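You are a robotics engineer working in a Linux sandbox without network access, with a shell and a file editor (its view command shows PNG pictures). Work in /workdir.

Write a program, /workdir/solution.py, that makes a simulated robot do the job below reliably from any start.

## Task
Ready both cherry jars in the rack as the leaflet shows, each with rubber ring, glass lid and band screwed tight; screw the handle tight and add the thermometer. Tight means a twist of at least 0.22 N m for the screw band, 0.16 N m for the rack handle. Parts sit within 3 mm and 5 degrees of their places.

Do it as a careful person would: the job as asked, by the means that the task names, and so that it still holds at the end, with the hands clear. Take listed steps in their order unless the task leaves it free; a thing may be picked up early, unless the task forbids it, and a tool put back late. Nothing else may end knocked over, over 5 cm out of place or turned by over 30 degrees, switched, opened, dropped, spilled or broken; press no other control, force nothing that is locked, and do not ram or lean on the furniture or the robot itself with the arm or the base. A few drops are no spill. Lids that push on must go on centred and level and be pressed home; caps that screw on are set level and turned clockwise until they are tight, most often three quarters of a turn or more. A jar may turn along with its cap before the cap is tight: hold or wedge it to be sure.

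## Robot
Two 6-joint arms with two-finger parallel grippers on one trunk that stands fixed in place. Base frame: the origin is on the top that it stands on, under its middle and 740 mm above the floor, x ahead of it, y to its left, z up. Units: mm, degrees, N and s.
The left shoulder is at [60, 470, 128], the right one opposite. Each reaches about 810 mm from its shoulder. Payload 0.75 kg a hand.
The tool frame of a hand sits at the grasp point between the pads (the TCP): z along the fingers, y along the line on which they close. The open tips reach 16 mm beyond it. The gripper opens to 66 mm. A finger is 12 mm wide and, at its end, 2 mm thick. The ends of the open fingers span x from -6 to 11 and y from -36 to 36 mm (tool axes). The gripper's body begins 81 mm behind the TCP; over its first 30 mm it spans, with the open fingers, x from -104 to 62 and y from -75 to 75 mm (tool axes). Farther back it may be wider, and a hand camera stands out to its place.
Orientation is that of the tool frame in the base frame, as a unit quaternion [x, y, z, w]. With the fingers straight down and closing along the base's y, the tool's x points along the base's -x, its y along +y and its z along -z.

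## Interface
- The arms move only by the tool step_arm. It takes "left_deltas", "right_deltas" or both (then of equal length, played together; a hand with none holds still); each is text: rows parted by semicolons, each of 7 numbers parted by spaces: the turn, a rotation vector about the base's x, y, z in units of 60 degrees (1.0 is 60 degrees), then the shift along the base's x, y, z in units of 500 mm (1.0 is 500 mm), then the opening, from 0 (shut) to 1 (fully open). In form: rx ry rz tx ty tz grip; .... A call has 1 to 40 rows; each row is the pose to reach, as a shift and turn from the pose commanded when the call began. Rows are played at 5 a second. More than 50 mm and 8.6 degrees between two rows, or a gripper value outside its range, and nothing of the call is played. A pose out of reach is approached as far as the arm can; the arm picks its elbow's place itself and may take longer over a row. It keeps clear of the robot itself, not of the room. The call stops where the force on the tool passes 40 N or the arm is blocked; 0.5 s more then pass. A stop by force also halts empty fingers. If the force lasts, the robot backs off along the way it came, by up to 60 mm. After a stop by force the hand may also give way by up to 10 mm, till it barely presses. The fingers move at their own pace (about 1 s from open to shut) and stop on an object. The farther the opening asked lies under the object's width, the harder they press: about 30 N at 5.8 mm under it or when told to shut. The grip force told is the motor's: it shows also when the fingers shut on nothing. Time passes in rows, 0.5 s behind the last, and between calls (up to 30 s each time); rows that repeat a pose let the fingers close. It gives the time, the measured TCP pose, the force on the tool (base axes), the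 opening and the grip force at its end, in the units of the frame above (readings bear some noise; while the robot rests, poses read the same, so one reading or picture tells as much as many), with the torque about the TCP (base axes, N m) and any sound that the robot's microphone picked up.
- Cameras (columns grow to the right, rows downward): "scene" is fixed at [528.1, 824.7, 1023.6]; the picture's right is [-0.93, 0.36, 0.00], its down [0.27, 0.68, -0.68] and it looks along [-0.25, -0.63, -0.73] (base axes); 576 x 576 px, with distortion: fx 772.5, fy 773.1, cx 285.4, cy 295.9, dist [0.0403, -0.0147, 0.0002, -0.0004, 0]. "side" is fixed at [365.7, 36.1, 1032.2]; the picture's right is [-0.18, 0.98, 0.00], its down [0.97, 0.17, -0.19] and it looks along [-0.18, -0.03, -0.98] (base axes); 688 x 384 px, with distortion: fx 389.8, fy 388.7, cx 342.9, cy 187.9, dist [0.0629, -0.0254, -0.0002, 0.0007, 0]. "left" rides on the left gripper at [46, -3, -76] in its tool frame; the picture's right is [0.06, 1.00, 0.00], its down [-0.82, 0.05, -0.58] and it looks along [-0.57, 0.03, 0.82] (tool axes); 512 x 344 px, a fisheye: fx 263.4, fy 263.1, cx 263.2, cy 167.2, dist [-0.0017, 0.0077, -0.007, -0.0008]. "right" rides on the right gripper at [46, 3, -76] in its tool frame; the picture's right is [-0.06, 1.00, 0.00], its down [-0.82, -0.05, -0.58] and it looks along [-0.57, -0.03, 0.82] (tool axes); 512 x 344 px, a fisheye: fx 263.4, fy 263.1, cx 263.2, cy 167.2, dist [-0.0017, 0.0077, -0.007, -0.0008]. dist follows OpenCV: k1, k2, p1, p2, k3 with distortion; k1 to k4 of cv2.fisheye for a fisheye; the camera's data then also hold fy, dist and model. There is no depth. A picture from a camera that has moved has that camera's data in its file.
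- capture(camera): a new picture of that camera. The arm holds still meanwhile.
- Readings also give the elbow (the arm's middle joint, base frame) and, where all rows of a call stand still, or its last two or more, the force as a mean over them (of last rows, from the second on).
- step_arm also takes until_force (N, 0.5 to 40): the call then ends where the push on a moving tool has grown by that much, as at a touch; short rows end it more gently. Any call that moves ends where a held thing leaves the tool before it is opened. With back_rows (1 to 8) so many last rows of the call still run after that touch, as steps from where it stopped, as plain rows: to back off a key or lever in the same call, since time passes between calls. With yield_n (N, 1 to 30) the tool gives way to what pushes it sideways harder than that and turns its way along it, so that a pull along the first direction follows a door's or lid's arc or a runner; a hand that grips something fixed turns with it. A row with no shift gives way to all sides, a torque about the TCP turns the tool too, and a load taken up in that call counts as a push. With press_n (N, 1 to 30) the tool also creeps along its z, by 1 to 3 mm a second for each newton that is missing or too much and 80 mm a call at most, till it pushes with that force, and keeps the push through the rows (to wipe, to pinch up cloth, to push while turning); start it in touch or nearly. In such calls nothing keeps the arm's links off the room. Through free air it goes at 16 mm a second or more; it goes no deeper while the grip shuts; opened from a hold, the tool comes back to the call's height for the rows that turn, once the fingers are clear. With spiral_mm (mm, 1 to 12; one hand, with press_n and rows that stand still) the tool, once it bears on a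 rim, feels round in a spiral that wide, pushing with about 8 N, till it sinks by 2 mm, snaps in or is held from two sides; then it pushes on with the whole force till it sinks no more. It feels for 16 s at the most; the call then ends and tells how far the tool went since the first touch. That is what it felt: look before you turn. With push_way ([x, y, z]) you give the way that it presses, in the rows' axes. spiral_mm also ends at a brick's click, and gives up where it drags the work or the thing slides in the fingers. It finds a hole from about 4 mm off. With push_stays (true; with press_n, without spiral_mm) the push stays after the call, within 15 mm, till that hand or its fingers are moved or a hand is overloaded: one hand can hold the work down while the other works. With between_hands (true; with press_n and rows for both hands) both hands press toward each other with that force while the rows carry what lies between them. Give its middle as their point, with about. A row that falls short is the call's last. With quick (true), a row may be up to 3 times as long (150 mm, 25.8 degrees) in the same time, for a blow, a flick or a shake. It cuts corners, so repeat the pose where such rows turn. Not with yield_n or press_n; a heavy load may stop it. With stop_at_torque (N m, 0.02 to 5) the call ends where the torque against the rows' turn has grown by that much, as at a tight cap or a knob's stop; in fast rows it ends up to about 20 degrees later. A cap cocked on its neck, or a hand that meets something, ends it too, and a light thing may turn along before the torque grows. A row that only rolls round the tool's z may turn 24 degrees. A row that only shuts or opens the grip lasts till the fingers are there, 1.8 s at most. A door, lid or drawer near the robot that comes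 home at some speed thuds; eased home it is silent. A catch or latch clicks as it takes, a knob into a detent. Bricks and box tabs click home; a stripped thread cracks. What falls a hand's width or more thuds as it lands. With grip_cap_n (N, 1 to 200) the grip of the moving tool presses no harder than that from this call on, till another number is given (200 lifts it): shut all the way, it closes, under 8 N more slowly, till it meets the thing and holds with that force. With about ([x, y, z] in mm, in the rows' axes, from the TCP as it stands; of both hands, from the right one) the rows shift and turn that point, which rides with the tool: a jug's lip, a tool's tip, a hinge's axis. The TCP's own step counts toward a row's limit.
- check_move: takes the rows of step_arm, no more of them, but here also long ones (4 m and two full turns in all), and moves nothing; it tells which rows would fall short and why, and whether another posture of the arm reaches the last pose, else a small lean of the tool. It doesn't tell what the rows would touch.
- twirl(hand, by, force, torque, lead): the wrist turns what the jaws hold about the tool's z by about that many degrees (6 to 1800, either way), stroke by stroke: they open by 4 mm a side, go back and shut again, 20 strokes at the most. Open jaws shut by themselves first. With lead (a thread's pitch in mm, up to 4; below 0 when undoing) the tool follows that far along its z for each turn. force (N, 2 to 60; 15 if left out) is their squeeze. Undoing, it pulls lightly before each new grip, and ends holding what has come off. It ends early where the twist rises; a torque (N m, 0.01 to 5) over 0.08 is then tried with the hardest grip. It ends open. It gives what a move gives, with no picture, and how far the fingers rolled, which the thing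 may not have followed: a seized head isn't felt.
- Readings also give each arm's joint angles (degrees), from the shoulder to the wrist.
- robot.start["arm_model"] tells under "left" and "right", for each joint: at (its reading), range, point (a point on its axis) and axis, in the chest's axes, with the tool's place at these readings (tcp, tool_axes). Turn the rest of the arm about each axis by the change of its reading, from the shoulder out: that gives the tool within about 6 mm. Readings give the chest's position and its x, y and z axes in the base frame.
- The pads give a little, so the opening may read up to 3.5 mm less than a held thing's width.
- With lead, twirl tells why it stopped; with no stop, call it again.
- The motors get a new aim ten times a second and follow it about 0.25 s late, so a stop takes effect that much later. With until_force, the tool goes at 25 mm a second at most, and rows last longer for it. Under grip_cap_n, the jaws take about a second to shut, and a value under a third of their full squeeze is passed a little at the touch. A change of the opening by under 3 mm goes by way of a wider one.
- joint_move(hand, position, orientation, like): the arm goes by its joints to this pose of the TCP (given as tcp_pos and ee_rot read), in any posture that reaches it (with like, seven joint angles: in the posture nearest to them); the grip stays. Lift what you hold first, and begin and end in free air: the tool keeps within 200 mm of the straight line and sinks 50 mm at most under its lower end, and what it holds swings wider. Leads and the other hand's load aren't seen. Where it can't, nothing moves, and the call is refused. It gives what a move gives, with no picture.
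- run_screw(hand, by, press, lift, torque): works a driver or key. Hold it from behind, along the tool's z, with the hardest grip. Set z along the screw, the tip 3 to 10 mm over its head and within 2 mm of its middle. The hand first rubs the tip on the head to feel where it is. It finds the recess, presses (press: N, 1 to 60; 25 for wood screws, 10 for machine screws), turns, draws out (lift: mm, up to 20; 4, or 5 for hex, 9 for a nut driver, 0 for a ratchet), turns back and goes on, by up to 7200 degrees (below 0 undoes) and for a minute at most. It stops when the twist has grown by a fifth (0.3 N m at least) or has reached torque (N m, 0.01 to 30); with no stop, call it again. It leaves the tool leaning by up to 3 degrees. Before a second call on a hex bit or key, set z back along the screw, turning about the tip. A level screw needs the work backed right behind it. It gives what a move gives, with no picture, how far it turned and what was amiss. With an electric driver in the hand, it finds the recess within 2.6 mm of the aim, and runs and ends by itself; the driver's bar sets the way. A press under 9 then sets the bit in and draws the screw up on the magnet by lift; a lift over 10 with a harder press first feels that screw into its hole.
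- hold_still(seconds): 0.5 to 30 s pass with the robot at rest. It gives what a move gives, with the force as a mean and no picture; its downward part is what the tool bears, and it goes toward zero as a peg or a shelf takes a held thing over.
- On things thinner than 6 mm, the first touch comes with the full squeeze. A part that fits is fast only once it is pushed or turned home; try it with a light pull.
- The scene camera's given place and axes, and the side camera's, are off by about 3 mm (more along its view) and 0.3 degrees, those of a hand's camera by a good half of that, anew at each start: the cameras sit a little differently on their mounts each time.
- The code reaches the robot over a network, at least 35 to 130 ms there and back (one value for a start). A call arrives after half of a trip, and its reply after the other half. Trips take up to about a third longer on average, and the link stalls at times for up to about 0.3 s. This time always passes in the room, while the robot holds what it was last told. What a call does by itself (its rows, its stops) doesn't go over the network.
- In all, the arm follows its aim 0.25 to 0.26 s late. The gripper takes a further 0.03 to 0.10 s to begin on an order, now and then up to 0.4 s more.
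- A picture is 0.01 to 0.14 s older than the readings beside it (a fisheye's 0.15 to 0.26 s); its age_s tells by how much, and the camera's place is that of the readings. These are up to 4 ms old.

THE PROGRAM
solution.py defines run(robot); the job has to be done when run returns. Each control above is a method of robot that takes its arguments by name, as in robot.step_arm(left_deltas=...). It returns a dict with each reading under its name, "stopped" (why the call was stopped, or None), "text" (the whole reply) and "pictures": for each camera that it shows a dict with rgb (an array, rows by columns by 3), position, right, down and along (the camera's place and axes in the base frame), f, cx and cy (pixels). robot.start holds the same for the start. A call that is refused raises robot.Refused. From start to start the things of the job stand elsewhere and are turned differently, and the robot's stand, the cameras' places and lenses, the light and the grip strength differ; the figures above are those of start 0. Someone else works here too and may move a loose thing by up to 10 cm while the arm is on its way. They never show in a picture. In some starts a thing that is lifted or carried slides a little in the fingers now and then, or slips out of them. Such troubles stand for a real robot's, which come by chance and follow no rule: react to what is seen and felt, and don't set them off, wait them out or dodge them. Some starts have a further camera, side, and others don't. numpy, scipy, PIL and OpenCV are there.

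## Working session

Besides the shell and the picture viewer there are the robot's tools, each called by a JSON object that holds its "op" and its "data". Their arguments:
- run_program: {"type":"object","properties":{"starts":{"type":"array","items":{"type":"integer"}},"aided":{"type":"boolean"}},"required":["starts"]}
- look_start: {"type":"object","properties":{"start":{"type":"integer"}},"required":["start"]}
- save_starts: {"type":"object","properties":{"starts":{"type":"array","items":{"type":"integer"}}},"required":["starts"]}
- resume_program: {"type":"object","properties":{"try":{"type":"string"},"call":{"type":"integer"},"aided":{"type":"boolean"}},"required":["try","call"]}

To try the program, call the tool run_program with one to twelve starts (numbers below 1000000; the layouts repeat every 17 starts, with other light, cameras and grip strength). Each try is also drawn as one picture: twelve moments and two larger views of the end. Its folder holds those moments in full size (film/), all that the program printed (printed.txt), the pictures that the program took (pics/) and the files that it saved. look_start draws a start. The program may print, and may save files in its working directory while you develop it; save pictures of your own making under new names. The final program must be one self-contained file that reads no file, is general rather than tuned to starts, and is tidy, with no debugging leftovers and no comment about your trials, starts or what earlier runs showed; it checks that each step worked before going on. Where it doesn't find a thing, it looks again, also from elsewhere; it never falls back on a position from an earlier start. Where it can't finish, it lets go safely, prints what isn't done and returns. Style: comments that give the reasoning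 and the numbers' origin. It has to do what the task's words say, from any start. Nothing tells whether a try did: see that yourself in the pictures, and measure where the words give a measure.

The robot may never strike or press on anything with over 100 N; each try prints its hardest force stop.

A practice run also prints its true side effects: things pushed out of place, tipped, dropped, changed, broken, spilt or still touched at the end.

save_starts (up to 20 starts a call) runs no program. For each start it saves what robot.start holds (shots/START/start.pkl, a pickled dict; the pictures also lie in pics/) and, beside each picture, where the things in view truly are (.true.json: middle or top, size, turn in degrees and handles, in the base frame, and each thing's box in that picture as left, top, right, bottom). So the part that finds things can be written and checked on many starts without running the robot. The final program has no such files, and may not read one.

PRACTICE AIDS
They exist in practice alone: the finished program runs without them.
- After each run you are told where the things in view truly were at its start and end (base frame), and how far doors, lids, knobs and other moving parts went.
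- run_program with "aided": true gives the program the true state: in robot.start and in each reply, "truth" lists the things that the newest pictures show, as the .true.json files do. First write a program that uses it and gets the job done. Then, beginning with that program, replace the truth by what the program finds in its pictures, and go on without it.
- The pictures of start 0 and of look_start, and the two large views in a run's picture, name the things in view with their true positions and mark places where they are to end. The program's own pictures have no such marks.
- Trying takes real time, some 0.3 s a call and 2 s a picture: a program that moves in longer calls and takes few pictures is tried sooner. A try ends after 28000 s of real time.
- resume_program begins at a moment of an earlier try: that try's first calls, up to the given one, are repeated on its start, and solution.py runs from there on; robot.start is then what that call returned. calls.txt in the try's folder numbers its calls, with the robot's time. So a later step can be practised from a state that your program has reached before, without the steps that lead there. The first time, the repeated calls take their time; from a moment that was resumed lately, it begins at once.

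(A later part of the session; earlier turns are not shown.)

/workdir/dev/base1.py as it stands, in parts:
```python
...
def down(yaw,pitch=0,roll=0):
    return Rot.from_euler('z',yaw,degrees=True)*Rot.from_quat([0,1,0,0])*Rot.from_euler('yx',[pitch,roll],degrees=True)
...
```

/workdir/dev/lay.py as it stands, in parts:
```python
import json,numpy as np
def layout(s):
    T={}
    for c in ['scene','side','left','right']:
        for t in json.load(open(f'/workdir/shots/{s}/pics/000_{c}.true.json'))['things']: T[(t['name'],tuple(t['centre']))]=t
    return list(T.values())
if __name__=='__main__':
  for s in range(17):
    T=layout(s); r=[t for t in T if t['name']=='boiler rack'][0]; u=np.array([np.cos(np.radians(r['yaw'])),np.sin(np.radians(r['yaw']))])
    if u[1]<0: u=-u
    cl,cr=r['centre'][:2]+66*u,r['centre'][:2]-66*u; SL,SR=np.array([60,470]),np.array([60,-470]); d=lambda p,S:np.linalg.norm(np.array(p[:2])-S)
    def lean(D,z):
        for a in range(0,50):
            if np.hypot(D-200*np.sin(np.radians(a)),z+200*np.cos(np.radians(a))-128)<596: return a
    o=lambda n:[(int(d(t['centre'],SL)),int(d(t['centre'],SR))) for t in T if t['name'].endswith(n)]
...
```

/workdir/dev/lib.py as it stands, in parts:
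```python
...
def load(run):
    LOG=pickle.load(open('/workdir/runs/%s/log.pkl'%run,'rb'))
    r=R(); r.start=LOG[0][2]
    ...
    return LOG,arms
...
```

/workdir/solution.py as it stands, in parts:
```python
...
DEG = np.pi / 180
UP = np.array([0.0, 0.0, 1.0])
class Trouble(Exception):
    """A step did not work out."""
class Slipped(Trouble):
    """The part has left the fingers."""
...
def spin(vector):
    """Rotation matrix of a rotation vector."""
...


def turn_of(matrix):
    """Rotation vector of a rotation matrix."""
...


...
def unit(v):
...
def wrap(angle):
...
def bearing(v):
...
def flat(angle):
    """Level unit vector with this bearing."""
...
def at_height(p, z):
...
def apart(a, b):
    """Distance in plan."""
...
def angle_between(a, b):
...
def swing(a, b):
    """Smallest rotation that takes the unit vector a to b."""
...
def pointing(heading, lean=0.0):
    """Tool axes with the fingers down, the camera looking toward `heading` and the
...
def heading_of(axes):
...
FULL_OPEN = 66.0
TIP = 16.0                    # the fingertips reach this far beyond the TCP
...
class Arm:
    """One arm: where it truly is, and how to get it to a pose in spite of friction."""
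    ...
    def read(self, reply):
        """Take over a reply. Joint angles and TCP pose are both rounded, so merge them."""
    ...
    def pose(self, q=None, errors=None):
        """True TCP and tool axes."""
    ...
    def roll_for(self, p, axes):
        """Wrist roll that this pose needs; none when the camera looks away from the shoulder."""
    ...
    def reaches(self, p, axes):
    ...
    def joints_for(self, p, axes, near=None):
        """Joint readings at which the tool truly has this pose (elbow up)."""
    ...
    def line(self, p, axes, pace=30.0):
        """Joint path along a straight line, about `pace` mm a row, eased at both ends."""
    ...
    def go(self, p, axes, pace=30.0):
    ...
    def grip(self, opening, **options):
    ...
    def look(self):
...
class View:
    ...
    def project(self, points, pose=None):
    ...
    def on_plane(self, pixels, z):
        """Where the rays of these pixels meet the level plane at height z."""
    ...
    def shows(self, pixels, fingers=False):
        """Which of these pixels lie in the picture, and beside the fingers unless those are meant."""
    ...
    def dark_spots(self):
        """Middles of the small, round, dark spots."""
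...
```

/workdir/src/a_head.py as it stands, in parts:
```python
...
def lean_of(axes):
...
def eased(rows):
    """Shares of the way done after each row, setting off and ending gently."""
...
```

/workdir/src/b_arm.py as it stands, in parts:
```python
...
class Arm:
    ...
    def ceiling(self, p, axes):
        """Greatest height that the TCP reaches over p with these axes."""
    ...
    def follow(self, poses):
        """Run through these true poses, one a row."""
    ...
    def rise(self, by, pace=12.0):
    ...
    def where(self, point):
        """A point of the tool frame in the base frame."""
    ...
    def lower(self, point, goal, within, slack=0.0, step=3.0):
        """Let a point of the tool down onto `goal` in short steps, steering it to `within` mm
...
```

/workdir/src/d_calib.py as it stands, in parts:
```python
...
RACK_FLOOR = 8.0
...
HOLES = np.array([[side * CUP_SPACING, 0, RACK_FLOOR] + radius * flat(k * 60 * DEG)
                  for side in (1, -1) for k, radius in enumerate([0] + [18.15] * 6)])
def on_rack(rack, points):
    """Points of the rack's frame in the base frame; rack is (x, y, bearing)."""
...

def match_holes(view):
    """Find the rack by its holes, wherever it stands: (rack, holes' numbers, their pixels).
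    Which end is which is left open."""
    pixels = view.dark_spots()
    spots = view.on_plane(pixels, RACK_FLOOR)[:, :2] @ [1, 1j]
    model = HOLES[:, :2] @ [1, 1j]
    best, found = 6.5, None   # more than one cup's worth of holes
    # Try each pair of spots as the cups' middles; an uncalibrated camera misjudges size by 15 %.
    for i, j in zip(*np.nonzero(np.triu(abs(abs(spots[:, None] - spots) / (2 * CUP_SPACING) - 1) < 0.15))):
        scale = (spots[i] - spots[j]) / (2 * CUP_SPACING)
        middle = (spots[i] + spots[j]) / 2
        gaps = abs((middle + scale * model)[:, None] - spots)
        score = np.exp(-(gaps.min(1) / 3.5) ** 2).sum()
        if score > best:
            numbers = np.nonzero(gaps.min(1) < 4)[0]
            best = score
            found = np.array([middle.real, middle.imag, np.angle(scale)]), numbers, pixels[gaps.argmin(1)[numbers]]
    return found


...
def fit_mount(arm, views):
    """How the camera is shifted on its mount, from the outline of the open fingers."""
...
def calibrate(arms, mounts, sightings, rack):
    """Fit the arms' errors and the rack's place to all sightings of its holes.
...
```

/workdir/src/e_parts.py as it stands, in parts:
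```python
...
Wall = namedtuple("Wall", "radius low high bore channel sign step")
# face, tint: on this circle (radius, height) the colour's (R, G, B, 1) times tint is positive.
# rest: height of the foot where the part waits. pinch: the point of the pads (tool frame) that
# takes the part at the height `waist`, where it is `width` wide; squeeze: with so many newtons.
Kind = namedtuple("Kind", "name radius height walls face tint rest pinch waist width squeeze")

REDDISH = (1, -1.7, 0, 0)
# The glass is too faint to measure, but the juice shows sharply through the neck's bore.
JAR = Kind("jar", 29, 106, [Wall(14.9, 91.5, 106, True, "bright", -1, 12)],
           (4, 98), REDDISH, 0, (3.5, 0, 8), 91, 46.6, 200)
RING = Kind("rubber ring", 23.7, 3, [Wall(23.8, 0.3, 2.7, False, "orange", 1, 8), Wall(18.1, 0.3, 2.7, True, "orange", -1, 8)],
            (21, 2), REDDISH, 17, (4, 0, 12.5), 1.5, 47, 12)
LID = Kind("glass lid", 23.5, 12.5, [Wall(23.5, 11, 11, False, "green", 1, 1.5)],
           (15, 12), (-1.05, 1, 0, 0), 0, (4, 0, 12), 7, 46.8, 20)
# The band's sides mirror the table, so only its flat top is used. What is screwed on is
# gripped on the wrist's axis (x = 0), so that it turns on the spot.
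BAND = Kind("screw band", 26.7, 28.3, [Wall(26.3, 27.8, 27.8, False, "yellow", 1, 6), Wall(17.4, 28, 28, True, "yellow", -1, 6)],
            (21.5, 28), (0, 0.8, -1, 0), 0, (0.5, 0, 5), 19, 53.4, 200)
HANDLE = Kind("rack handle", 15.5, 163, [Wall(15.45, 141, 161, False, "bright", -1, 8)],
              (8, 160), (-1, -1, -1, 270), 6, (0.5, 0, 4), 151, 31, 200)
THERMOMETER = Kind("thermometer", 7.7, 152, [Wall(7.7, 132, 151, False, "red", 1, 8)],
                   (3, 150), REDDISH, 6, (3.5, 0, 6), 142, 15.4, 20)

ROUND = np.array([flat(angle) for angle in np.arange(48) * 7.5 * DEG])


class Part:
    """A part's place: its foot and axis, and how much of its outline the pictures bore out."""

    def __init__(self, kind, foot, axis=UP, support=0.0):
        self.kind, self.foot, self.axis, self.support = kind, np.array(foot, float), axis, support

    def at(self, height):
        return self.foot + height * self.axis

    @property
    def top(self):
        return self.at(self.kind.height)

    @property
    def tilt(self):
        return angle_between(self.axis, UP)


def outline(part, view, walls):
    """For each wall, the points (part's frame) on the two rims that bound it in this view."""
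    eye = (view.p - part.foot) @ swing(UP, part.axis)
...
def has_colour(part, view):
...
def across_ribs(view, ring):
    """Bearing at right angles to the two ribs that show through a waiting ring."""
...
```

View /workdir/v/a.png

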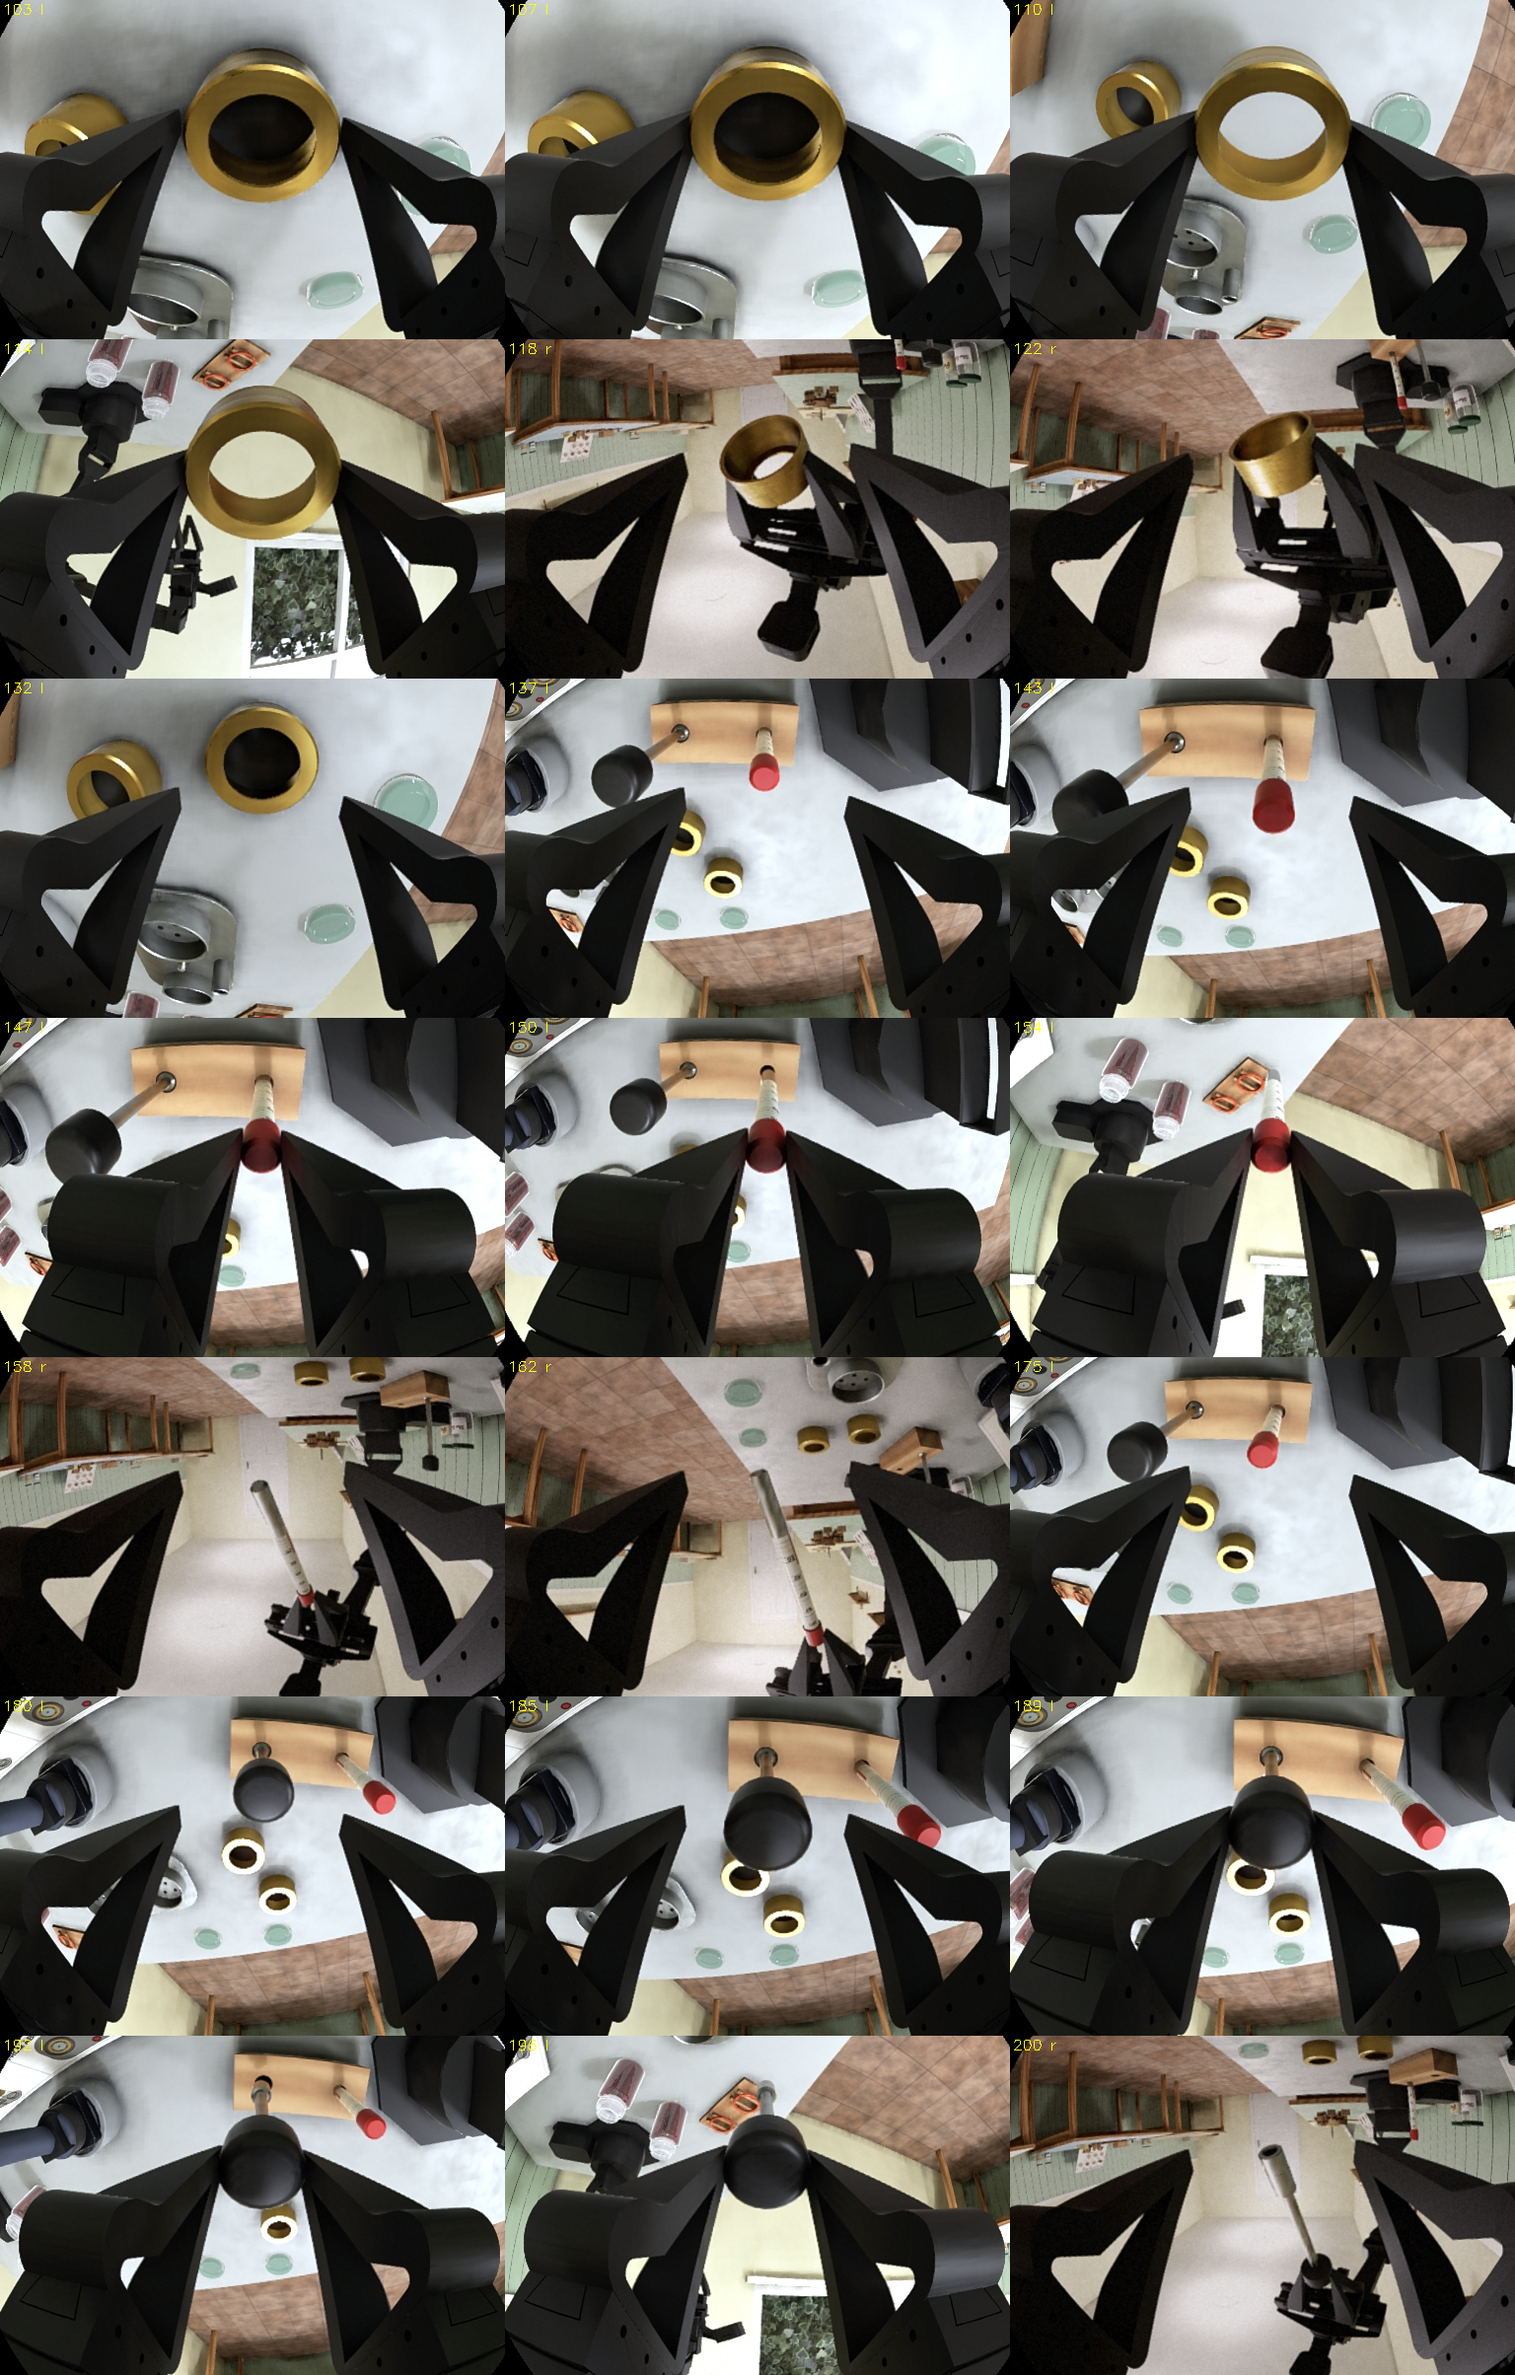

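```bash
cd /workdir && cat > src/f_plan.py <<'E'


# ---------------------------------------------------------------- room to move

SAFE_HEIGHT = 215.0   # an empty hand's TCP at this height clears the tallest part by 30 mm
AMPLE = 16.0          # more clearance than this is no better


def shell(foot, radius, height, axis=UP):
    """Points on the wall and the top of a cylinder, as an obstacle."""
    ring = radius * ROUND[::3] @ swing(UP, axis).T
    wall = [foot + h * axis + ring for h in np.linspace(0, height, int(height / 20) + 2)[1:]]
    return np.vstack(wall + [foot + height * axis + share * ring[::2] for share in (0.2, 0.6)])


def stand(arms):
    """The robot's own stand: the leaning post in the middle, and each arm's foot and motor box."""
    origin = np.zeros(3)
    shells = [shell(origin, 45, 55), shell(origin, 28, 95), shell(85 * UP, 20, 420, unit(np.array([-0.33, 0, 1])))]
    for arm in arms:
        foot = at_height(arm.shoulder, 0)
        shells += [shell(foot, 100, 20), shell(foot, 62, 150), shell(foot - [110, 0, 0], 55, 80)]
    return np.vstack(shells)


def clearance(poses, opening, load, cloud):
    """Least gap between the obstacle points and the hand with its load, over these poses."""
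    p, axes = (np.array(column) for column in zip(*poses))
    v = np.einsum("nmi,nij->nmj", cloud - p[:, None], axes).reshape(-1, 3)
    v = v[np.hypot(v[:, 0], v[:, 1]) < 150]
    x, y, z = v[:, 0], abs(v[:, 1]), v[:, 2]
    back, beside = TIP - z, y - opening / 2
    # Each solid is given by its distances beyond its faces.
    solids = [(abs(x - 2.5) - 8.5 - np.minimum(0.2 * back, 9), -beside, 0.9 * (beside - 3 - 0.45 * back), -back, back - 100),
              (abs(x) - 40, y - 75, abs(z + 105) - 24),        # the fingers' rail
              (abs(x + 21) - 83, y - 40, abs(z + 110) - 45),   # the camera and its paddle
              (np.hypot(x, y) - 50, abs(z + 190) - 60)]        # the wrist
    if load:
        along = (v - load.foot) @ load.axis
        across = np.linalg.norm(np.cross(v - load.foot, load.axis), axis=1)
        solids.append((across - load.kind.radius, -along, along - load.kind.height))
    return min(np.max(faces, axis=0).min(initial=100) for faces in solids)


def stances(arm, point, hold, lean, heights, opening, load, cloud, headings=None):
    """Tool axes with which `hold` (tool frame) can stand at these heights over `point`:
    (merit, clearance, axes), the best first."""
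    outward = bearing(point - arm.shoulder)
    found = []
    for heading in outward + np.arange(-150, 151, 10) * DEG if headings is None else headings:
        axes = pointing(heading, lean)
        poses = [(point + h * UP - axes @ hold, axes) for h in heights]
        if all(arm.reaches(*pose) for pose in poses):
            gap = clearance(poses, opening, load, cloud)
            # Near its natural heading the arm is best calibrated and quickest.
            found.append((min(gap, AMPLE) - 1.5 * abs(wrap(heading - outward)), gap, axes))
    return sorted(found, key=lambda stance: -stance[0])


def crossing(arm, corners, axes0, axes1, height, pace):
    """Poses for each leg of a way over these corners, no lower than `height` where the arm
    gets that high. The wrist rolls evenly, and never through its stop."""
    rolls = arm.roll_for(corners[0], axes0), arm.roll_for(corners[-1], axes1)
    leans = lean_of(axes0), lean_of(axes1)
    lengths = np.array([apart(a, b) + 1e-3 for a, b in zip(corners, corners[1:])])
    marks = np.r_[0, np.cumsum(lengths)] / lengths.sum()
    legs = []
    for a, b, begin, end in zip(corners, corners[1:], marks, marks[1:]):
        turn = (end - begin) * (abs(rolls[1] - rolls[0]) + abs(leans[1] - leans[0]))
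        legs.append([])
        for t in np.r_[0, eased(max(np.linalg.norm(b - a) / pace, turn / (8 * DEG)))]:
            p, share = a + t * (b - a), begin + t * (end - begin)
            axes = pointing(bearing(p - arm.shoulder) + np.interp(share, (0, 1), rolls), np.interp(share, (0, 1), leans))
            z = max(height, np.interp(share, (0, 1), (corners[0][2], corners[-1][2])))
            legs[-1].append((at_height(p, min(z, arm.ceiling(p, axes))), axes))
    return legs


def route(arm, p, axes, cloud, pace, least_height):
    """The shortest way to a pose that leaves ample room: up, across (round one corner if need
    be) and down. Gives the poses of the legs across."""
    here, axes0 = arm.pose()
    middle = (here + p) / 2
    detours = [[]] + [[at_height(centre + radius * way, middle[2])] for way in ROUND[::6]
                      for centre, radius in ((p, 90), (here, 90), (middle, 60), (middle, 150))]
    options = [(sum(map(apart, [here] + via, via + [p])) + 80 * len(via) + sum(max(height - end[2], 0) for end in (here, p)), via, height)
               for via in detours for height in np.arange(max(least_height, min(here[2], p[2])), 400, 20)]
    enough = min(AMPLE, clearance([(p, axes)], arm.opening, arm.load, cloud) - 1)
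    best, best_gap = None, 3.0
    for _, via, height in sorted(options, key=lambda option: option[0]):
        legs = crossing(arm, [here] + via + [p], axes0, axes, height, pace)
        poses = sum(legs, [])
        gap = clearance(poses, arm.opening, arm.load, cloud)
        if gap > best_gap and all(arm.reaches(*pose) for pose in poses):
            best, best_gap = legs, gap + 1
            if gap >= enough:
                break
    if best is None:
        raise Trouble("the %s arm finds no free way" % arm.side)
    return best


def travel(arm, p, axes, cloud, least_height=0.0):
    # An open jar is carried slowly, so that the juice does not slop.
    pace = 16.0 if arm.load and arm.load.kind is JAR else 28.0
    legs = route(arm, p, axes, cloud, pace, least_height)
    if legs[0][0][0][2] > arm.pose()[0][2] + 3:
        arm.go(*legs[0][0], 0.6 * pace)
    for leg in legs:
        arm.follow(leg[1:])
    if legs[-1][-1][0][2] > p[2] + 1:
        arm.go(p, axes, 0.6 * pace)
E
python3 - <<'E'
s=open('/workdir/src/e_parts.py').read()
a=s.index("# face, tint"); b=s.index("ROUND = ")
s=s[:a]+'''# face, tint: on this circle (radius, height) the colour's (R, G, B, 1) times tint is positive.
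# rest: height of the foot where the part waits. pinch: the point of the pads (tool frame) that
# takes the part at the height `waist`, where it is `width` wide; squeeze: with so many newtons.
# entry: how far over its seat the part first meets what it goes onto or into.
Kind = namedtuple("Kind", "name count radius height walls face tint rest pinch waist width squeeze entry stem",
                  defaults=[[]])

REDDISH = (1, -1.7, 0, 0)
# The glass is too faint to measure, but the juice shows sharply through the neck's bore.
JAR = Kind("jar", 2, 29, 106, [Wall(14.9, 91.5, 106, True, "bright", -1, 12)],
           (4, 98), REDDISH, 0, (3.5, 0, 8), 91, 46.6, 200, 20)
RING = Kind("rubber ring", 2, 23.7, 3, [Wall(23.8, 0.3, 2.7, False, "orange", 1, 8), Wall(18.1, 0.3, 2.7, True, "orange", -1, 8)],
            (21, 2), REDDISH, 17, (4, 0, 12.5), 1.5, 47, 12, 10)
LID = Kind("glass lid", 2, 23.5, 12.5, [Wall(23.5, 11, 11, False, "green", 1, 1.5)],
           (15, 12), (-1.05, 1, 0, 0), 0, (4, 0, 12), 7, 46.8, 20, 7)
# The band's sides mirror the table, so only its flat top is used. What is screwed on is
# gripped on the wrist's axis (x = 0), so that it turns on the spot.
BAND = Kind("screw band", 2, 26.7, 28.3, [Wall(26.3, 27.8, 27.8, False, "yellow", 1, 6), Wall(17.4, 28, 28, True, "yellow", -1, 6)],
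            (21.5, 28), (0, 0.8, -1, 0), 0, (0.5, 0, 5), 19, 53.4, 200, 18)
HANDLE = Kind("rack handle", 1, 15.5, 163, [Wall(15.45, 141, 161, False, "bright", -1, 8)],
              (8, 160), (-1, -1, -1, 270), 6, (0.5, 0, 4), 151, 31, 200, 12,
              [Wall(7.7, 0, 36, False, "bright", 0, 4)])
THERMOMETER = Kind("thermometer", 1, 7.7, 152, [Wall(7.7, 132, 151, False, "red", 1, 8)],
                   (3, 150), REDDISH, 6, (3.5, 0, 10), 145, 15.4, 20, 36,
                   [Wall(6, 0, 47, False, "bright", 0, 4), Wall(6, 47, 120, False, "yellow", 1, 2)])
KINDS = JAR, RING, LID, BAND, HANDLE, THERMOMETER
# The thermometer's tube, by its dark mouth.
TUBE = Kind("tube", 1, 9, 43.5, [Wall(6.75, 43.5, 43.5, True, "bright", -1, 10)],
            (3, 43.5), (-1, -1, -1, 200), 0, None, 0, 0, 0, 0)

'''+s[b:]
s=s.replace('''    @property
    def tilt(self):
        return angle_between(self.axis, UP)
''','''    @property
    def tilt(self):
        return angle_between(self.axis, UP)

    def into(self, p, axes):
        """The same part in the frame of a tool with this pose."""
        return Part(self.kind, (self.foot - p) @ axes, self.axis @ axes, self.support)

    def out_of(self, p, axes):
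        return Part(self.kind, p + axes @ self.foot, axes @ self.axis, self.support)
''')
open('/workdir/src/e_parts.py','w').write(s)
s=open('/workdir/src/d_calib.py').read()
s=s.replace('''def match_holes(view):
    """Find the rack by its holes, wherever it stands: (rack, holes' numbers, their pixels).
    Which end is which is left open."""
''','''def holes_near(view, rack, reach):
    """Match the view's dark spots to holes that lie within `reach` mm of where `rack` puts them:
    (holes' numbers, their pixels, their common offset), or None."""
    pixels = view.dark_spots()
    offsets = (view.on_plane(pixels, RACK_FLOOR)[:, None] - on_rack(rack, HOLES))[..., :2] @ [1, 1j]
    best = max(offsets[abs(offsets) < reach], key=lambda offset: np.exp(-abs(offsets - offset) ** 2 / 4).sum(), default=None)
    if best is None:
        return None
    spots, numbers = np.nonzero(abs(offsets - best) < 2.5)
    mean = offsets[spots, numbers].mean()
    return (numbers, pixels[spots], np.array([mean.real, mean.imag, 0])) if len(spots) >= 5 else None


def match_holes(view, known=None):
    """Find the rack by its holes, wherever it stands: (rack, holes' numbers, their pixels).
    Both ends look alike: the rack is taken to point the same way as the `known` one."""
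''')
s=s.replace("best, found = 6.5, None   # more than one cup's worth of holes","best, found = 7.5, None   # more than one cup's worth of holes")
s=s.replace('''        middle = (spots[i] + spots[j]) / 2
''','''        if known is not None and np.cos(np.angle(scale) - known[2]) < 0:
            scale = -scale
        middle = (spots[i] + spots[j]) / 2
''')
open('/workdir/src/d_calib.py','w').write(s)
E
cat > src/g_job.py <<'E'


# ---------------------------------------------------------------- the workplace

# Where things may stand (x0, y0, x1, y1): between the arms' feet and within their reach.
TABLE = (-130, -460, 430, 460)
TUBE_PLACE = np.array([0.0, -42.0, 0.0])


class Workplace:
    """What is known about the rack and the parts, and the looking that keeps it up to date."""

    def __init__(self, robot):
        self.arms = [Arm(robot, "left"), Arm(robot, "right")]
        self.stand = stand(self.arms)
        self.rack = None
        self.loose = []     # parts seen beside the rack; their support adds up over the views
        self.fitted = []    # parts in the rack
        self.holder = []
        self.views, self.sightings, self.mounts = [], [], {}

    def waiting(self, kind):
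        """The best attested loose parts of a kind, as many as are still to be fitted."""
        used = self.fitted + [arm.load for arm in self.arms if arm.load]
        parts = sorted((part for part in self.loose if part.kind is kind), key=lambda part: -part.support)
        return parts[:max(kind.count - sum(part.kind is kind for part in used), 0)]

    def obstacles(self, but=()):
        shells = [self.stand] + self.holder
        if self.rack is not None:
            shells += [shell(cup, 36, 28) for cup in on_rack(self.rack, HOLES[::7] * [1, 1, 0])]
            shells += [shell(on_rack(self.rack, side * TUBE_PLACE), TUBE.radius, TUBE.height) for side in (1, -1)]
        for part in self.fitted + [part for kind in KINDS for part in self.waiting(kind)]:
            if part not in but:
                shells.append(shell(part.foot, part.kind.radius, part.kind.height, part.axis))
        return np.vstack(shells)

    def move(self, arm, p, axes, least_height=0.0):
        """Bring a hand to a pose, once the other hand has left the middle of the table."""
        for other in self.arms:
            if other is not arm:
                self.park(other)
        travel(arm, p, axes, self.obstacles(), least_height)

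    def park(self, arm):
        p = np.array([260, 450 * arm.sign, 260.0])
        if apart(arm.pose()[0], p) > 30:
            travel(arm, p, pointing(0), self.obstacles(), SAFE_HEIGHT)

    def notice(self, view):
        """Bring the list of loose parts up to date from a view."""
        x, y = view.p[:2] + 50 * flat(heading_of(view.tool))[:2]
        area = (max(x - 220, TABLE[0]), max(y - 220, TABLE[1]), min(x + 220, TABLE[2]), min(y + 220, TABLE[3]))
        for kind in KINDS:
            if not kind.count - sum(part.kind is kind for part in self.fitted):
                continue
            seen = [part for part in spot(view, kind, area) if not self.in_rack(part)]
            for old in [part for part in self.loose if part.kind is kind]:
                new = min(seen, key=lambda part: apart(part.foot, old.foot), default=None)
                if new and apart(new.foot, old.foot) < 25:
                    seen.remove(new)
                    old.foot, old.support = new.foot, min(old.support + new.support, 2.5)
                elif plainly_shows(view, old):
                    old.support *= 0.25
            self.loose += seen
        self.loose = [part for part in self.loose if part.support > 0.2]

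    def in_rack(self, part):
        x, y, _ = abs((part.foot - at_height(self.rack, 0)) @ spin(UP * self.rack[2]))
        return x < 108 and y < 56

    def survey(self, arms, places):
        """Look down from high over each of these places (x, distance from the middle)."""
        for arm in arms:
            for x, out in places:
                axes = pointing(-arm.sign * 90 * DEG, -15 * DEG)
                p = np.array([x, out * arm.sign, 245.0])
                if arm.reaches(p, axes) and clearance([(p, axes)], FULL_OPEN, None, self.stand) > AMPLE:
                    self.move(arm, p, axes, SAFE_HEIGHT)
                    self.notice(arm.look())

    def missing(self):
        return [kind for kind in KINDS if len(self.waiting(kind)) + sum(part.kind is kind for part in self.fitted) < kind.count]

    def sight_rack(self, arm, plan, least_height):
        """Take calibration pictures of the rack's holes. The plan's rows: turn from the arm's
        natural heading, lean, the camera's height, how far the rack lies off the plumb line."""
        for turn, lean, height, slant in plan:
            target = np.array([170.0, 0, 0]) if self.rack is None else at_height(self.rack, 0)
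            heading = bearing(target - arm.shoulder) + turn * DEG
            axes = pointing(heading, lean * DEG)
            p = target + height * (UP - np.tan(slant * DEG) * flat(heading)) - axes @ arm.mount
            if not arm.reaches(p, axes) or clearance([(p, axes)], FULL_OPEN, None, self.obstacles()) < AMPLE:
                dbg('skip', turn, p)
                continue
            self.move(arm, p, axes, least_height)
            view = arm.look()
            self.views.append(view)
            if arm not in self.mounts:
                self.mounts[arm] = fit_mount(arm, [view])
            match = match_holes(view, self.rack)
            dbg(arm.side, p, match and (match[0], len(match[1])))
            if match:
                self.rack = match[0] if self.rack is None else self.rack
                self.sightings.append((view, *match[1:]))
        self.mounts[arm] = fit_mount(arm, [view for view in self.views if view.arm is arm])
        self.refit()

    def refit(self):
        """Calibrate, leaving out sightings that the others contradict."""
        while self.sightings:
            self.rack, errors = calibrate(self.arms, self.mounts, self.sightings, self.rack)
            dbg('rack', self.rack[:2], self.rack[2] / DEG, np.array(errors))
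            if max(errors) < 1.2:
                break
            del self.sightings[int(np.argmax(errors))]

    def find_tube(self):
        """Turn the rack's frame so that the tube is on its right side."""
        support = []
        for side in (1, -1):
            guess = Part(TUBE, on_rack(self.rack, side * TUBE_PLACE))
            for view, _, _ in self.sightings:
                view.place()
            support.append(sum(has_colour(guess, view) for view, _, _ in self.sightings))
        dbg('tube', support)
        if support[1] > support[0]:
            self.rack = self.rack + [0, 0, np.pi]

    def get_bearings(self):
        for arm in self.arms:
            self.park(arm)
        for arm in self.arms:
            self.sight_rack(arm, [(0, 5, 310, 30), (-70, 10, 295, 22), (-30, -5, 300, 18), (0, 20, 290, 38),
                                  (30, -5, 300, 18), (70, 10, 295, 22)], SAFE_HEIGHT)
            self.survey([arm], [(270, 110), (280, 230), (170, 320), (60, 240), (170, 170)])
        if self.missing():
            self.survey(self.arms, [(330, 330), (330, 170), (170, 60), (0, 200), (0, 300), (170, 240)])
        for kind in (HANDLE, THERMOMETER):
            self.holder += [shell(at_height(part.foot, 0), 42, 40) for part in self.waiting(kind)]
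        for arm in self.arms[::-1]:
            self.sight_rack(arm, [(-60, 5, 240, 20), (-20, 15, 210, 30), (0, 0, 220, 15), (20, 15, 210, 30), (60, 5, 240, 20)], 0)
        self.find_tube()
        for part in self.loose:
            dbg(part.kind.name, part.foot, part.support, off_truth(part))


def plainly_shows(view, part):
    """Whether a part that stood there could not be overlooked in this view."""
    rim = part.top + 1.2 * part.kind.radius * ROUND
    return apart(view.p, part.top) < 0.7 * (view.p - part.top)[2] and view.shows(view.project(rim)).mean() > 0.8


# ---------------------------------------------------------------- the job

HOVER = 12.0    # a part is lined up this far over what it goes onto
# Sideways offsets to try, one after the other, when a part does not go in.
SEARCH = [np.zeros(3)] * 2 + [radius * way for radius in (1.6, 3.2) for way in ROUND[[0, 24, 8, 32, 16, 40]]]


def hold_for(kind, lean):
    """A part of this kind as a hand with this lean holds it, in the tool frame."""
    axis = UP @ pointing(0, lean)
    return Part(kind, kind.pinch - kind.waist * axis, axis)


class Job(Workplace):
    """The leaflet's steps."""

    def stance_at(self, arm, kind, seat):
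        """Tool axes for setting a part on its seat, leaning no more than the reach demands."""
        cloud = self.obstacles()
        cloud = cloud[np.linalg.norm((cloud - seat)[:, :2], axis=1) > (10 if kind.stem else 37)]
        for lean in np.arange(0, 41, 2) * DEG:
            held = hold_for(kind, lean)
            heights = (0, kind.entry + HOVER + 6)
            options = stances(arm, seat, held.foot, lean, heights, min(kind.width + 8, FULL_OPEN), None, cloud)
            if options and options[0][1] > 2:
                return options[0][2]
        raise Trouble("the %s arm cannot get at the %s's place" % (arm.side, kind.name))

    def stance_for(self, arm, part, lean, headings=None):
        """(merit, clearance, axes) for picking a part up with this lean, or None."""
        kind = part.kind
        options = stances(arm, part.foot, hold_for(kind, lean).foot, lean, (0, 30, 60),
                          min(kind.width + 24, FULL_OPEN), None, self.obstacles(but=[part]), headings)
        return options[0] if options and options[0][1] > 0 else None

    def fetch(self, arm, kind, lean):
        """Pick up a loose part of this kind."""
        for attempt in range(6):
            options = [(self.stance_for(arm, part, lean), part) for part in self.waiting(kind)]
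            options = [(stance, part) for stance, part in options if stance]
            if not options:
                self.survey([arm], [(270, 110), (280, 230), (170, 320), (60, 240), (170, 170)])
                continue
            (_, gap, axes), part = max(options, key=lambda option: option[0][0] + option[1].support)
            dbg('fetch', kind.name, part.foot, 'gap %.0f heading %.0f lean %.0f' % (gap, heading_of(axes) / DEG, lean / DEG))
            if self.pick(arm, part, axes):
                return
        raise Trouble("no %s could be picked up" % kind.name)

    def pick(self, arm, part, axes):
        """Look closely at a loose part and take it. False if it is not as it was last seen."""
        kind, lean = part.kind, lean_of(axes)
        held = hold_for(kind, lean)
        over = kind.height - kind.waist + TIP - kind.pinch[2] + 14   # the fingertips clear its top
        before = part.foot
        p = part.foot - axes @ held.foot + (over + 60) * UP
        self.move(arm, at_height(p, min(p[2], arm.ceiling(p, axes))), axes)
        view = arm.look()
        self.notice(view)
        if part not in self.waiting(kind) or apart(part.foot, before) > 20:
            return False
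        headings = None
        if kind is RING:
            headings = across_ribs(view, part) + np.pi / 2 + np.add.outer([0, np.pi], np.arange(-30, 31, 10) * DEG).ravel()
        stance = self.stance_for(arm, part, lean, headings)
        if not stance:
            return False
        axes = stance[2]
        self.move(arm, part.foot - axes @ held.foot + over * UP, axes)
        view = arm.look()
        found = measure(part, [view], shift=(5, 5, 2.5))
        dbg('close', found.foot, found.support, off_truth(found))
        if found.support < 0.5 or not has_colour(found, view):
            part.support = 0
            self.notice(view)
            return False
        if not self.take(arm, found, held):
            return False
        self.loose.remove(part)
        return True

    def take(self, arm, part, held):
        """Come down round a part and grip it."""
        kind = part.kind
        pinch, waist = np.array(kind.pinch), part.at(kind.waist)
        arm.asked_opening = min(kind.width + 24, FULL_OPEN)
        reached = (arm.lower(pinch, waist + 10 * UP, 2.0, step=6.0) and arm.lower(pinch, waist, 0.7)
                   or arm.where(pinch)[2] < waist[2] + 2.5)
        if reached:
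            before = part.into(*arm.pose())
            arm.grip(0, grip_cap_n=kind.squeeze)
            arm.grip(0)
            dbg('gripped', arm.opening, before.foot - held.foot)
            if abs(arm.opening - kind.width) < 4:
                # The pads centre the part and set it square to them.
                axis = unit(before.axis * [1, 0, 1])
                arm.load = Part(kind, before.at(kind.waist) * [1, 0, 1] - kind.waist * axis, axis)
                arm.rise(45 if kind.stem else 25, 8.0)
                return True
        arm.grip(FULL_OPEN)
        arm.rise(45)
        return False

    def check_load(self, arm):
        """Measure how the part sits in the fingers now."""
        kind = arm.load.kind
        view = arm.look()
        if abs(arm.opening - kind.width) > 5:
            raise Slipped("the %s slipped out of the fingers" % kind.name)
        guess = arm.load.out_of(view.tcp, view.tool)
        part = measure(guess, [view], shift=(2, 2, 2), tilt=(3 if kind is RING else 1.5 if kind.stem else 0.5) * DEG, walls=kind.walls + kind.stem)
        new = part.into(view.tcp, view.tool)
        dbg('in hand', new.foot, new.foot - arm.load.foot, 'top', new.top - arm.load.top, 'tilt', part.tilt / DEG, part.support, off_truth(part))
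        arm.load = new

    def insert(self, arm, seat, axes):
        """Set the held part onto its seat, feeling round if it does not go in."""
        kind = arm.load.kind
        hover = seat + (kind.entry + HOVER) * UP
        self.move(arm, hover + 6 * UP - axes @ arm.load.foot, axes)
        for offset in SEARCH:
            self.check_load(arm)
            upright = swing(axes @ arm.load.axis, UP) @ axes
            arm.go(hover + offset - upright @ arm.load.foot, upright, 4.0)
            foot, goal = arm.load.foot, seat + offset
            if arm.lower(foot, goal + (kind.entry + 3) * UP, 0.4) and arm.lower(foot, goal + (kind.entry - 4) * UP, 3.0, 0.2, 2.5):
                arm.lower(foot, goal + (2 if kind is RING else -3) * UP, 6.0, 1.5)
            left = arm.where(foot)[2] - seat[2]
            dbg('inserted', kind.name, arm.where(foot) - seat, truth_of(kind, arm.where(foot)))
            if left < (4 if kind is not HANDLE else 9):
                return
            arm.rise(kind.entry + HOVER + 6 - left, 5.0)
        raise Trouble("the %s does not go into its place" % kind.name)

    def let_go(self, arm):
        kind = arm.load.kind
        part = arm.load.out_of(*arm.pose())
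        arm.grip(min(kind.width + 14, FULL_OPEN))
        arm.load = None
        arm.asked_opening = arm.asked_opening
        arm.rise(kind.height - kind.waist + TIP - kind.pinch[2] + 16, 6.0)
        arm.grip(FULL_OPEN)
        return part

    def inspect(self, arm, part, axes=None):
        """Measure a part in the rack from just over it."""
        if axes is not None:
            self.move(arm, part.top + 28 * UP - 5 * axes[:, 0], axes)
        view = arm.look()
        found = measure(part, [view], shift=(4, 4, 3), tilt=0.3 * DEG)
        dbg('inspect', part.kind.name, found.foot, found.support, off_truth(found))
        return found

    def arm_for(self, kind):
        return min(self.arms, key=lambda arm: sum(apart(part.foot, arm.shoulder) for part in self.waiting(kind)))

    def fit(self, arm, kind, seat, axes):
        self.fetch(arm, kind, lean_of(axes))
        self.insert(arm, seat, axes)

    def work(self):
        self.get_bearings()
        stacks = [[Part(TUBE, cup)] for cup in on_rack(self.rack, HOLES[::7])]
        for kind, height in ((JAR, 0), (RING, 96), (LID, 99), (BAND, 94)):
            arm = self.arm_for(kind)
            for stack in sorted(stacks, key=lambda stack: -apart(stack[0].foot, arm.shoulder)):
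                seat = stack[0].foot + height * UP
                axes = self.stance_at(arm, kind, seat)
                dbg('=====', kind.name, arm.side, seat, heading_of(axes) / DEG, lean_of(axes) / DEG)
                if kind is JAR:
                    self.move(arm, seat + 36 * UP - axes @ hold_for(kind, lean_of(axes)).foot, axes)
                    match = holes_near(arm.look(), self.rack, 8)
                    dbg('cup', match and (len(match[0]), match[2]))
                    seat = seat + match[2]
                else:
                    under = self.inspect(arm, stack[-1], axes)
                    seat = at_height(under.foot, seat[2])
                self.fit(arm, kind, seat, axes)
                if kind is BAND:
                    self.screw(arm)
                part = self.let_go(arm)
                stack.append(self.inspect(arm, part))
                self.fitted.append(stack[-1])
        for kind, place, height in ((HANDLE, np.zeros(3), 11), (THERMOMETER, TUBE_PLACE, 8)):
            arm = self.arm_for(kind)
            seat = at_height(on_rack(self.rack, place), height)
            axes = self.stance_at(arm, kind, seat)
            dbg('=====', kind.name, arm.side, seat, heading_of(axes) / DEG, lean_of(axes) / DEG)
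            self.move(arm, seat + 48 * UP - axes @ hold_for(kind, lean_of(axes)).foot, axes)
            view = arm.look()
            tube = measure(Part(TUBE, on_rack(self.rack, TUBE_PLACE)), [view], shift=(5, 5, 0.1))
            dbg('tube', tube.foot - on_rack(self.rack, TUBE_PLACE), tube.support)
            seat = seat + at_height(tube.foot - on_rack(self.rack, TUBE_PLACE), 0)
            self.fit(arm, kind, seat, axes)
            if kind is HANDLE:
                self.screw(arm)
            self.fitted.append(self.inspect(arm, self.let_go(arm)))
        for arm in self.arms:
            self.park(arm)

    def screw(self, arm):
        dbg('before screw', show_truth())
        for _ in range(2):
            r = arm.robot.twirl(hand=arm.side, by=360, force=30, torque=0.3, lead=3)
            arm.read(r)
            dbg('twirl', r['text'][-300:], arm.where(arm.load.foot), show_truth())


def run(robot):
    robot = Logged(robot)
    try:
        job = STATE['job'] = Job(robot)
        job.work()
    except Exception:
        traceback.print_exc()
    finally:
        dump()
E
cat > src/dev_log.py <<'E'

# ---------------------------------------------------------------- DEV ONLY
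import pickle, sys, os, time, traceback
np.set_printoptions(precision=2, suppress=True, linewidth=250)
LOG = []
TRUTH = []
_F = open('dev.txt', 'w') if os.path.basename(os.getcwd()) != 'workdir' else sys.stdout
NAMES = {'jar': 'open jar of cherries', 'thermometer': 'bottling thermometer'}
def dbg(*a):
    print(len(LOG) - 1, *[round(float(x), 2) if isinstance(x, (float, np.floating)) else x for x in a], file=_F, flush=True)
def _truth(kind, p):
    T = [t for t in TRUTH if t['name'] == NAMES.get(kind.name, kind.name)]
    return min(T, key=lambda t: apart(t['centre'], p), default=None)
def truth_of(kind, p):
    t = _truth(kind, p)
    return t and (t['centre'], t['foot_top_z'], t['tilt'], t['yaw'])
def off_truth(part):
    t = _truth(part.kind, part.foot)
    return t and ('off', np.round(part.at(part.kind.height / 2) - t['centre'], 1), t['foot_top_z'], 'tilt', t['tilt'])
def show_truth():
    return ' | '.join('%s %s y%s t%s' % (t['name'][-6:], [int(v) for v in t['centre']], t['yaw'], t['tilt']) for t in TRUTH if abs(t['centre'][1]) < 190 and t['name'] not in ('leaflet', 'handle holder', 'ring board'))
class Logged:
    def __init__(s, r):
        s.r = r; s.start = r.start; s.Refused = r.Refused; LOG.append(('start', {}, r.start)); TRUTH[:] = r.start.get('truth') or []
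    def __getattr__(s, n):
        def f(**k):
            o = getattr(s.r, n)(**k); LOG.append((n, k, o))
            if o.get('truth'): TRUTH[:] = o['truth']
            if 'text' in o and 'chest axes' in o['text']:
                extra = [l for l in o['text'].split('\n') if not l.startswith(('t:', 'left_', 'right_', 'chest ', 'left joints', 'right joints'))]
                if extra or o['stopped']: dbg('TEXT', o['stopped'], extra)
            return o
        return f
STATE = {}
def dump():
    pickle.dump(LOG, open('log.pkl', 'wb'))
    job = STATE.get('job')
    if job: pickle.dump(({a.side: a.errors for a in job.arms}, job.rack), open('cal.pkl', 'wb'))
E
cat > dev/build.sh <<'E'
#!/bin/bash
cd /workdir && cat src/{a_head,b_arm,c_view,d_calib,e_parts,f_plan,dev_log,g_job}.py > solution.py && python3 -m py_compile solution.py
E
chmod +x dev/build.sh; dev/build.sh
cat > dev/fake.py <<'E'
# dry run: ideal arm with play, perception replaced by the layout's truth; checks planning on all layouts
import sys,pickle,json,time,numpy as np
sys.path.insert(0,'/workdir'); sys.path.insert(0,'/workdir/dev')
import solution as S
from lay import layout
from scipy.spatial.transform import Rotation as Rot
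class Fake:
    class Refused(Exception): pass
    def __init__(s,n):
        s.start=pickle.load(open(f'/workdir/shots/{n}/start.pkl','rb')); s.T=s.start['truth']=layout(n); s.st={k:v for k,v in s.start.items() if k not in('pictures','text')}; s.arm={h:S.Arm(s,h) for h in('left','right')}; s.n=0; s.rows=0; s.pics=0; s.width=0
    def step_arm(s,**k):
        s.n+=1
        for h,a in s.arm.items():
            if h+'_deltas' not in k: continue
            p0,R0=a.pose(); pp,RR=p0,R0; rows=k[h+'_deltas'].split(';'); assert len(rows)<=40; s.rows+=len(rows)
            for r in rows:
                v=np.array(r.split(),float); p=p0+v[3:6]*500; R=S.spin(v[:3]*60*S.DEG)@R0
                assert np.linalg.norm(p-pp)<50 and np.linalg.norm(S.turn_of(R@RR.T))<8.6*S.DEG; pp,RR=p,R
                qc=a.joints_for(p,R,a.q); a.q=qc; a.qr=np.clip(getattr(a,'qr',qc),qc-.8*S.PLAY,qc+.8*S.PLAY)
                assert abs(qc[5])<175*S.DEG and qc[4]<126*S.DEG and qc[2]>2*S.DEG,qc/S.DEG
            a.qr=a.qr+.15*(qc-a.qr)
            pr,Rr=a.pose(a.qr); q=np.insert(a.qr,2,0)/S.DEG
            s.st.update({h+'_tcp_pos':pr,h+'_ee_rot':Rot.from_matrix(Rr).as_quat(),h+'_joint angles':q,h+'_opening':max(v[6]*66,s.width if v[6]==0 else 0)})
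        return dict(s.st)
    def twirl(s,**k): return dict(s.st,text='')
    def capture(s,camera): s.pics+=1; return dict(pictures=s.start['pictures'],stopped=None)
def dry(n,verbose):
    f=Fake(n); rk=[t for t in f.T if t['name']=='boiler rack'][0]; rack=np.array([*rk['centre'][:2],rk['yaw']*S.DEG])
    S.dump=lambda:None
    S.dbg=lambda *a: print(*[round(float(x),1) if isinstance(x,float) else x for x in a]) if a[0] in verbose else None
    S.fit_mount=lambda *a:np.zeros(3); S.match_holes=lambda *a:(rack,[0],None); S.calibrate=lambda a,m,s,r:(rack,[0]); S.has_colour=lambda *a:True
    S.holes_near=lambda *a:([0],0,np.zeros(3)); S.plainly_shows=lambda *a:False
    def measure(g,*a,**k): f.width=g.kind.width; return S.Part(g.kind,g.foot,g.axis,1.)
    S.measure=measure
    gone=[]
    def spot(view,kind,area):
        return [S.Part(kind,[*t['centre'][:2],kind.rest],support=1.) for t in f.T if t['name']==S.NAMES.get(kind.name,kind.name) and all(S.apart(t['centre'],g)>5 for g in gone)]
    S.spot=spot
    take=S.Job.__dict__.get('_take') or S.Job.take; S.Job._take=take
    def t2(self,arm,part,held): gone.append(part.foot); return take(self,arm,part,held)
    S.Job.take=t2
    S.across_ribs=lambda v,r:next((t['yaw'] for t in f.T if t['name']=='ring board'),-80)*S.DEG
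    t0=time.time(); S.run(f); print('start',n,'calls',f.n,'rows',f.rows,'pics',f.pics,'%.0fs'%(time.time()-t0),flush=True)
if __name__=='__main__':
    for n in sys.argv[2:]: dry(int(n),sys.argv[1].split(','))
E
python3 dev/fake.py =====,fetch,skip 2
```

```text
===== jar right [184.85  47.99   8.  ] 76.4 0.0
fetch jar [  92. -213.    0.] gap 39 heading 83 lean 0
===== jar right [187.15 -83.99   8.  ] 71.8 0.0
fetch jar [ 181. -301.    0.] gap 63 heading 54 lean 0
===== rubber ring right [184.85  47.99 104.  ] 76.4 0.0
fetch rubber ring [ 280. -291.   17.] gap 34 heading 39 lean 0
===== rubber ring right [187.15 -83.99 104.  ] 71.8 0.0
fetch rubber ring [ 306. -215.   17.] gap 62 heading 46 lean 0
===== glass lid left [187.15 -83.99 107.  ] -77.1 8.0
fetch glass lid [324.  61.   0.] gap 18 heading -57 lean 8
===== glass lid left [184.85  47.99 107.  ] -73.5 0.0
fetch glass lid [343. 183.   0.] gap 47 heading -45 lean 0
===== screw band left [187.15 -83.99 102.  ] -77.1 8.0
fetch screw band [242. 204.   0.] gap 21 heading -26 lean 8
===== screw band left [184.85  47.99 102.  ] -73.5 0.0
fetch screw band [158. 179.   0.] gap 22 heading -31 lean 0
===== rack handle left [186. -18.  11.] -75.5 0.0
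fetch rack handle [ 37. 234.   6.] gap 57 heading -96 lean 0
===== thermometer left [227.99 -17.27   8.  ] -171.0 0.0
fetch thermometer [ 61. 310.   6.] gap 76 heading -90 lean 0
start 2 calls 473 rows 1996 pics 82 18s
```

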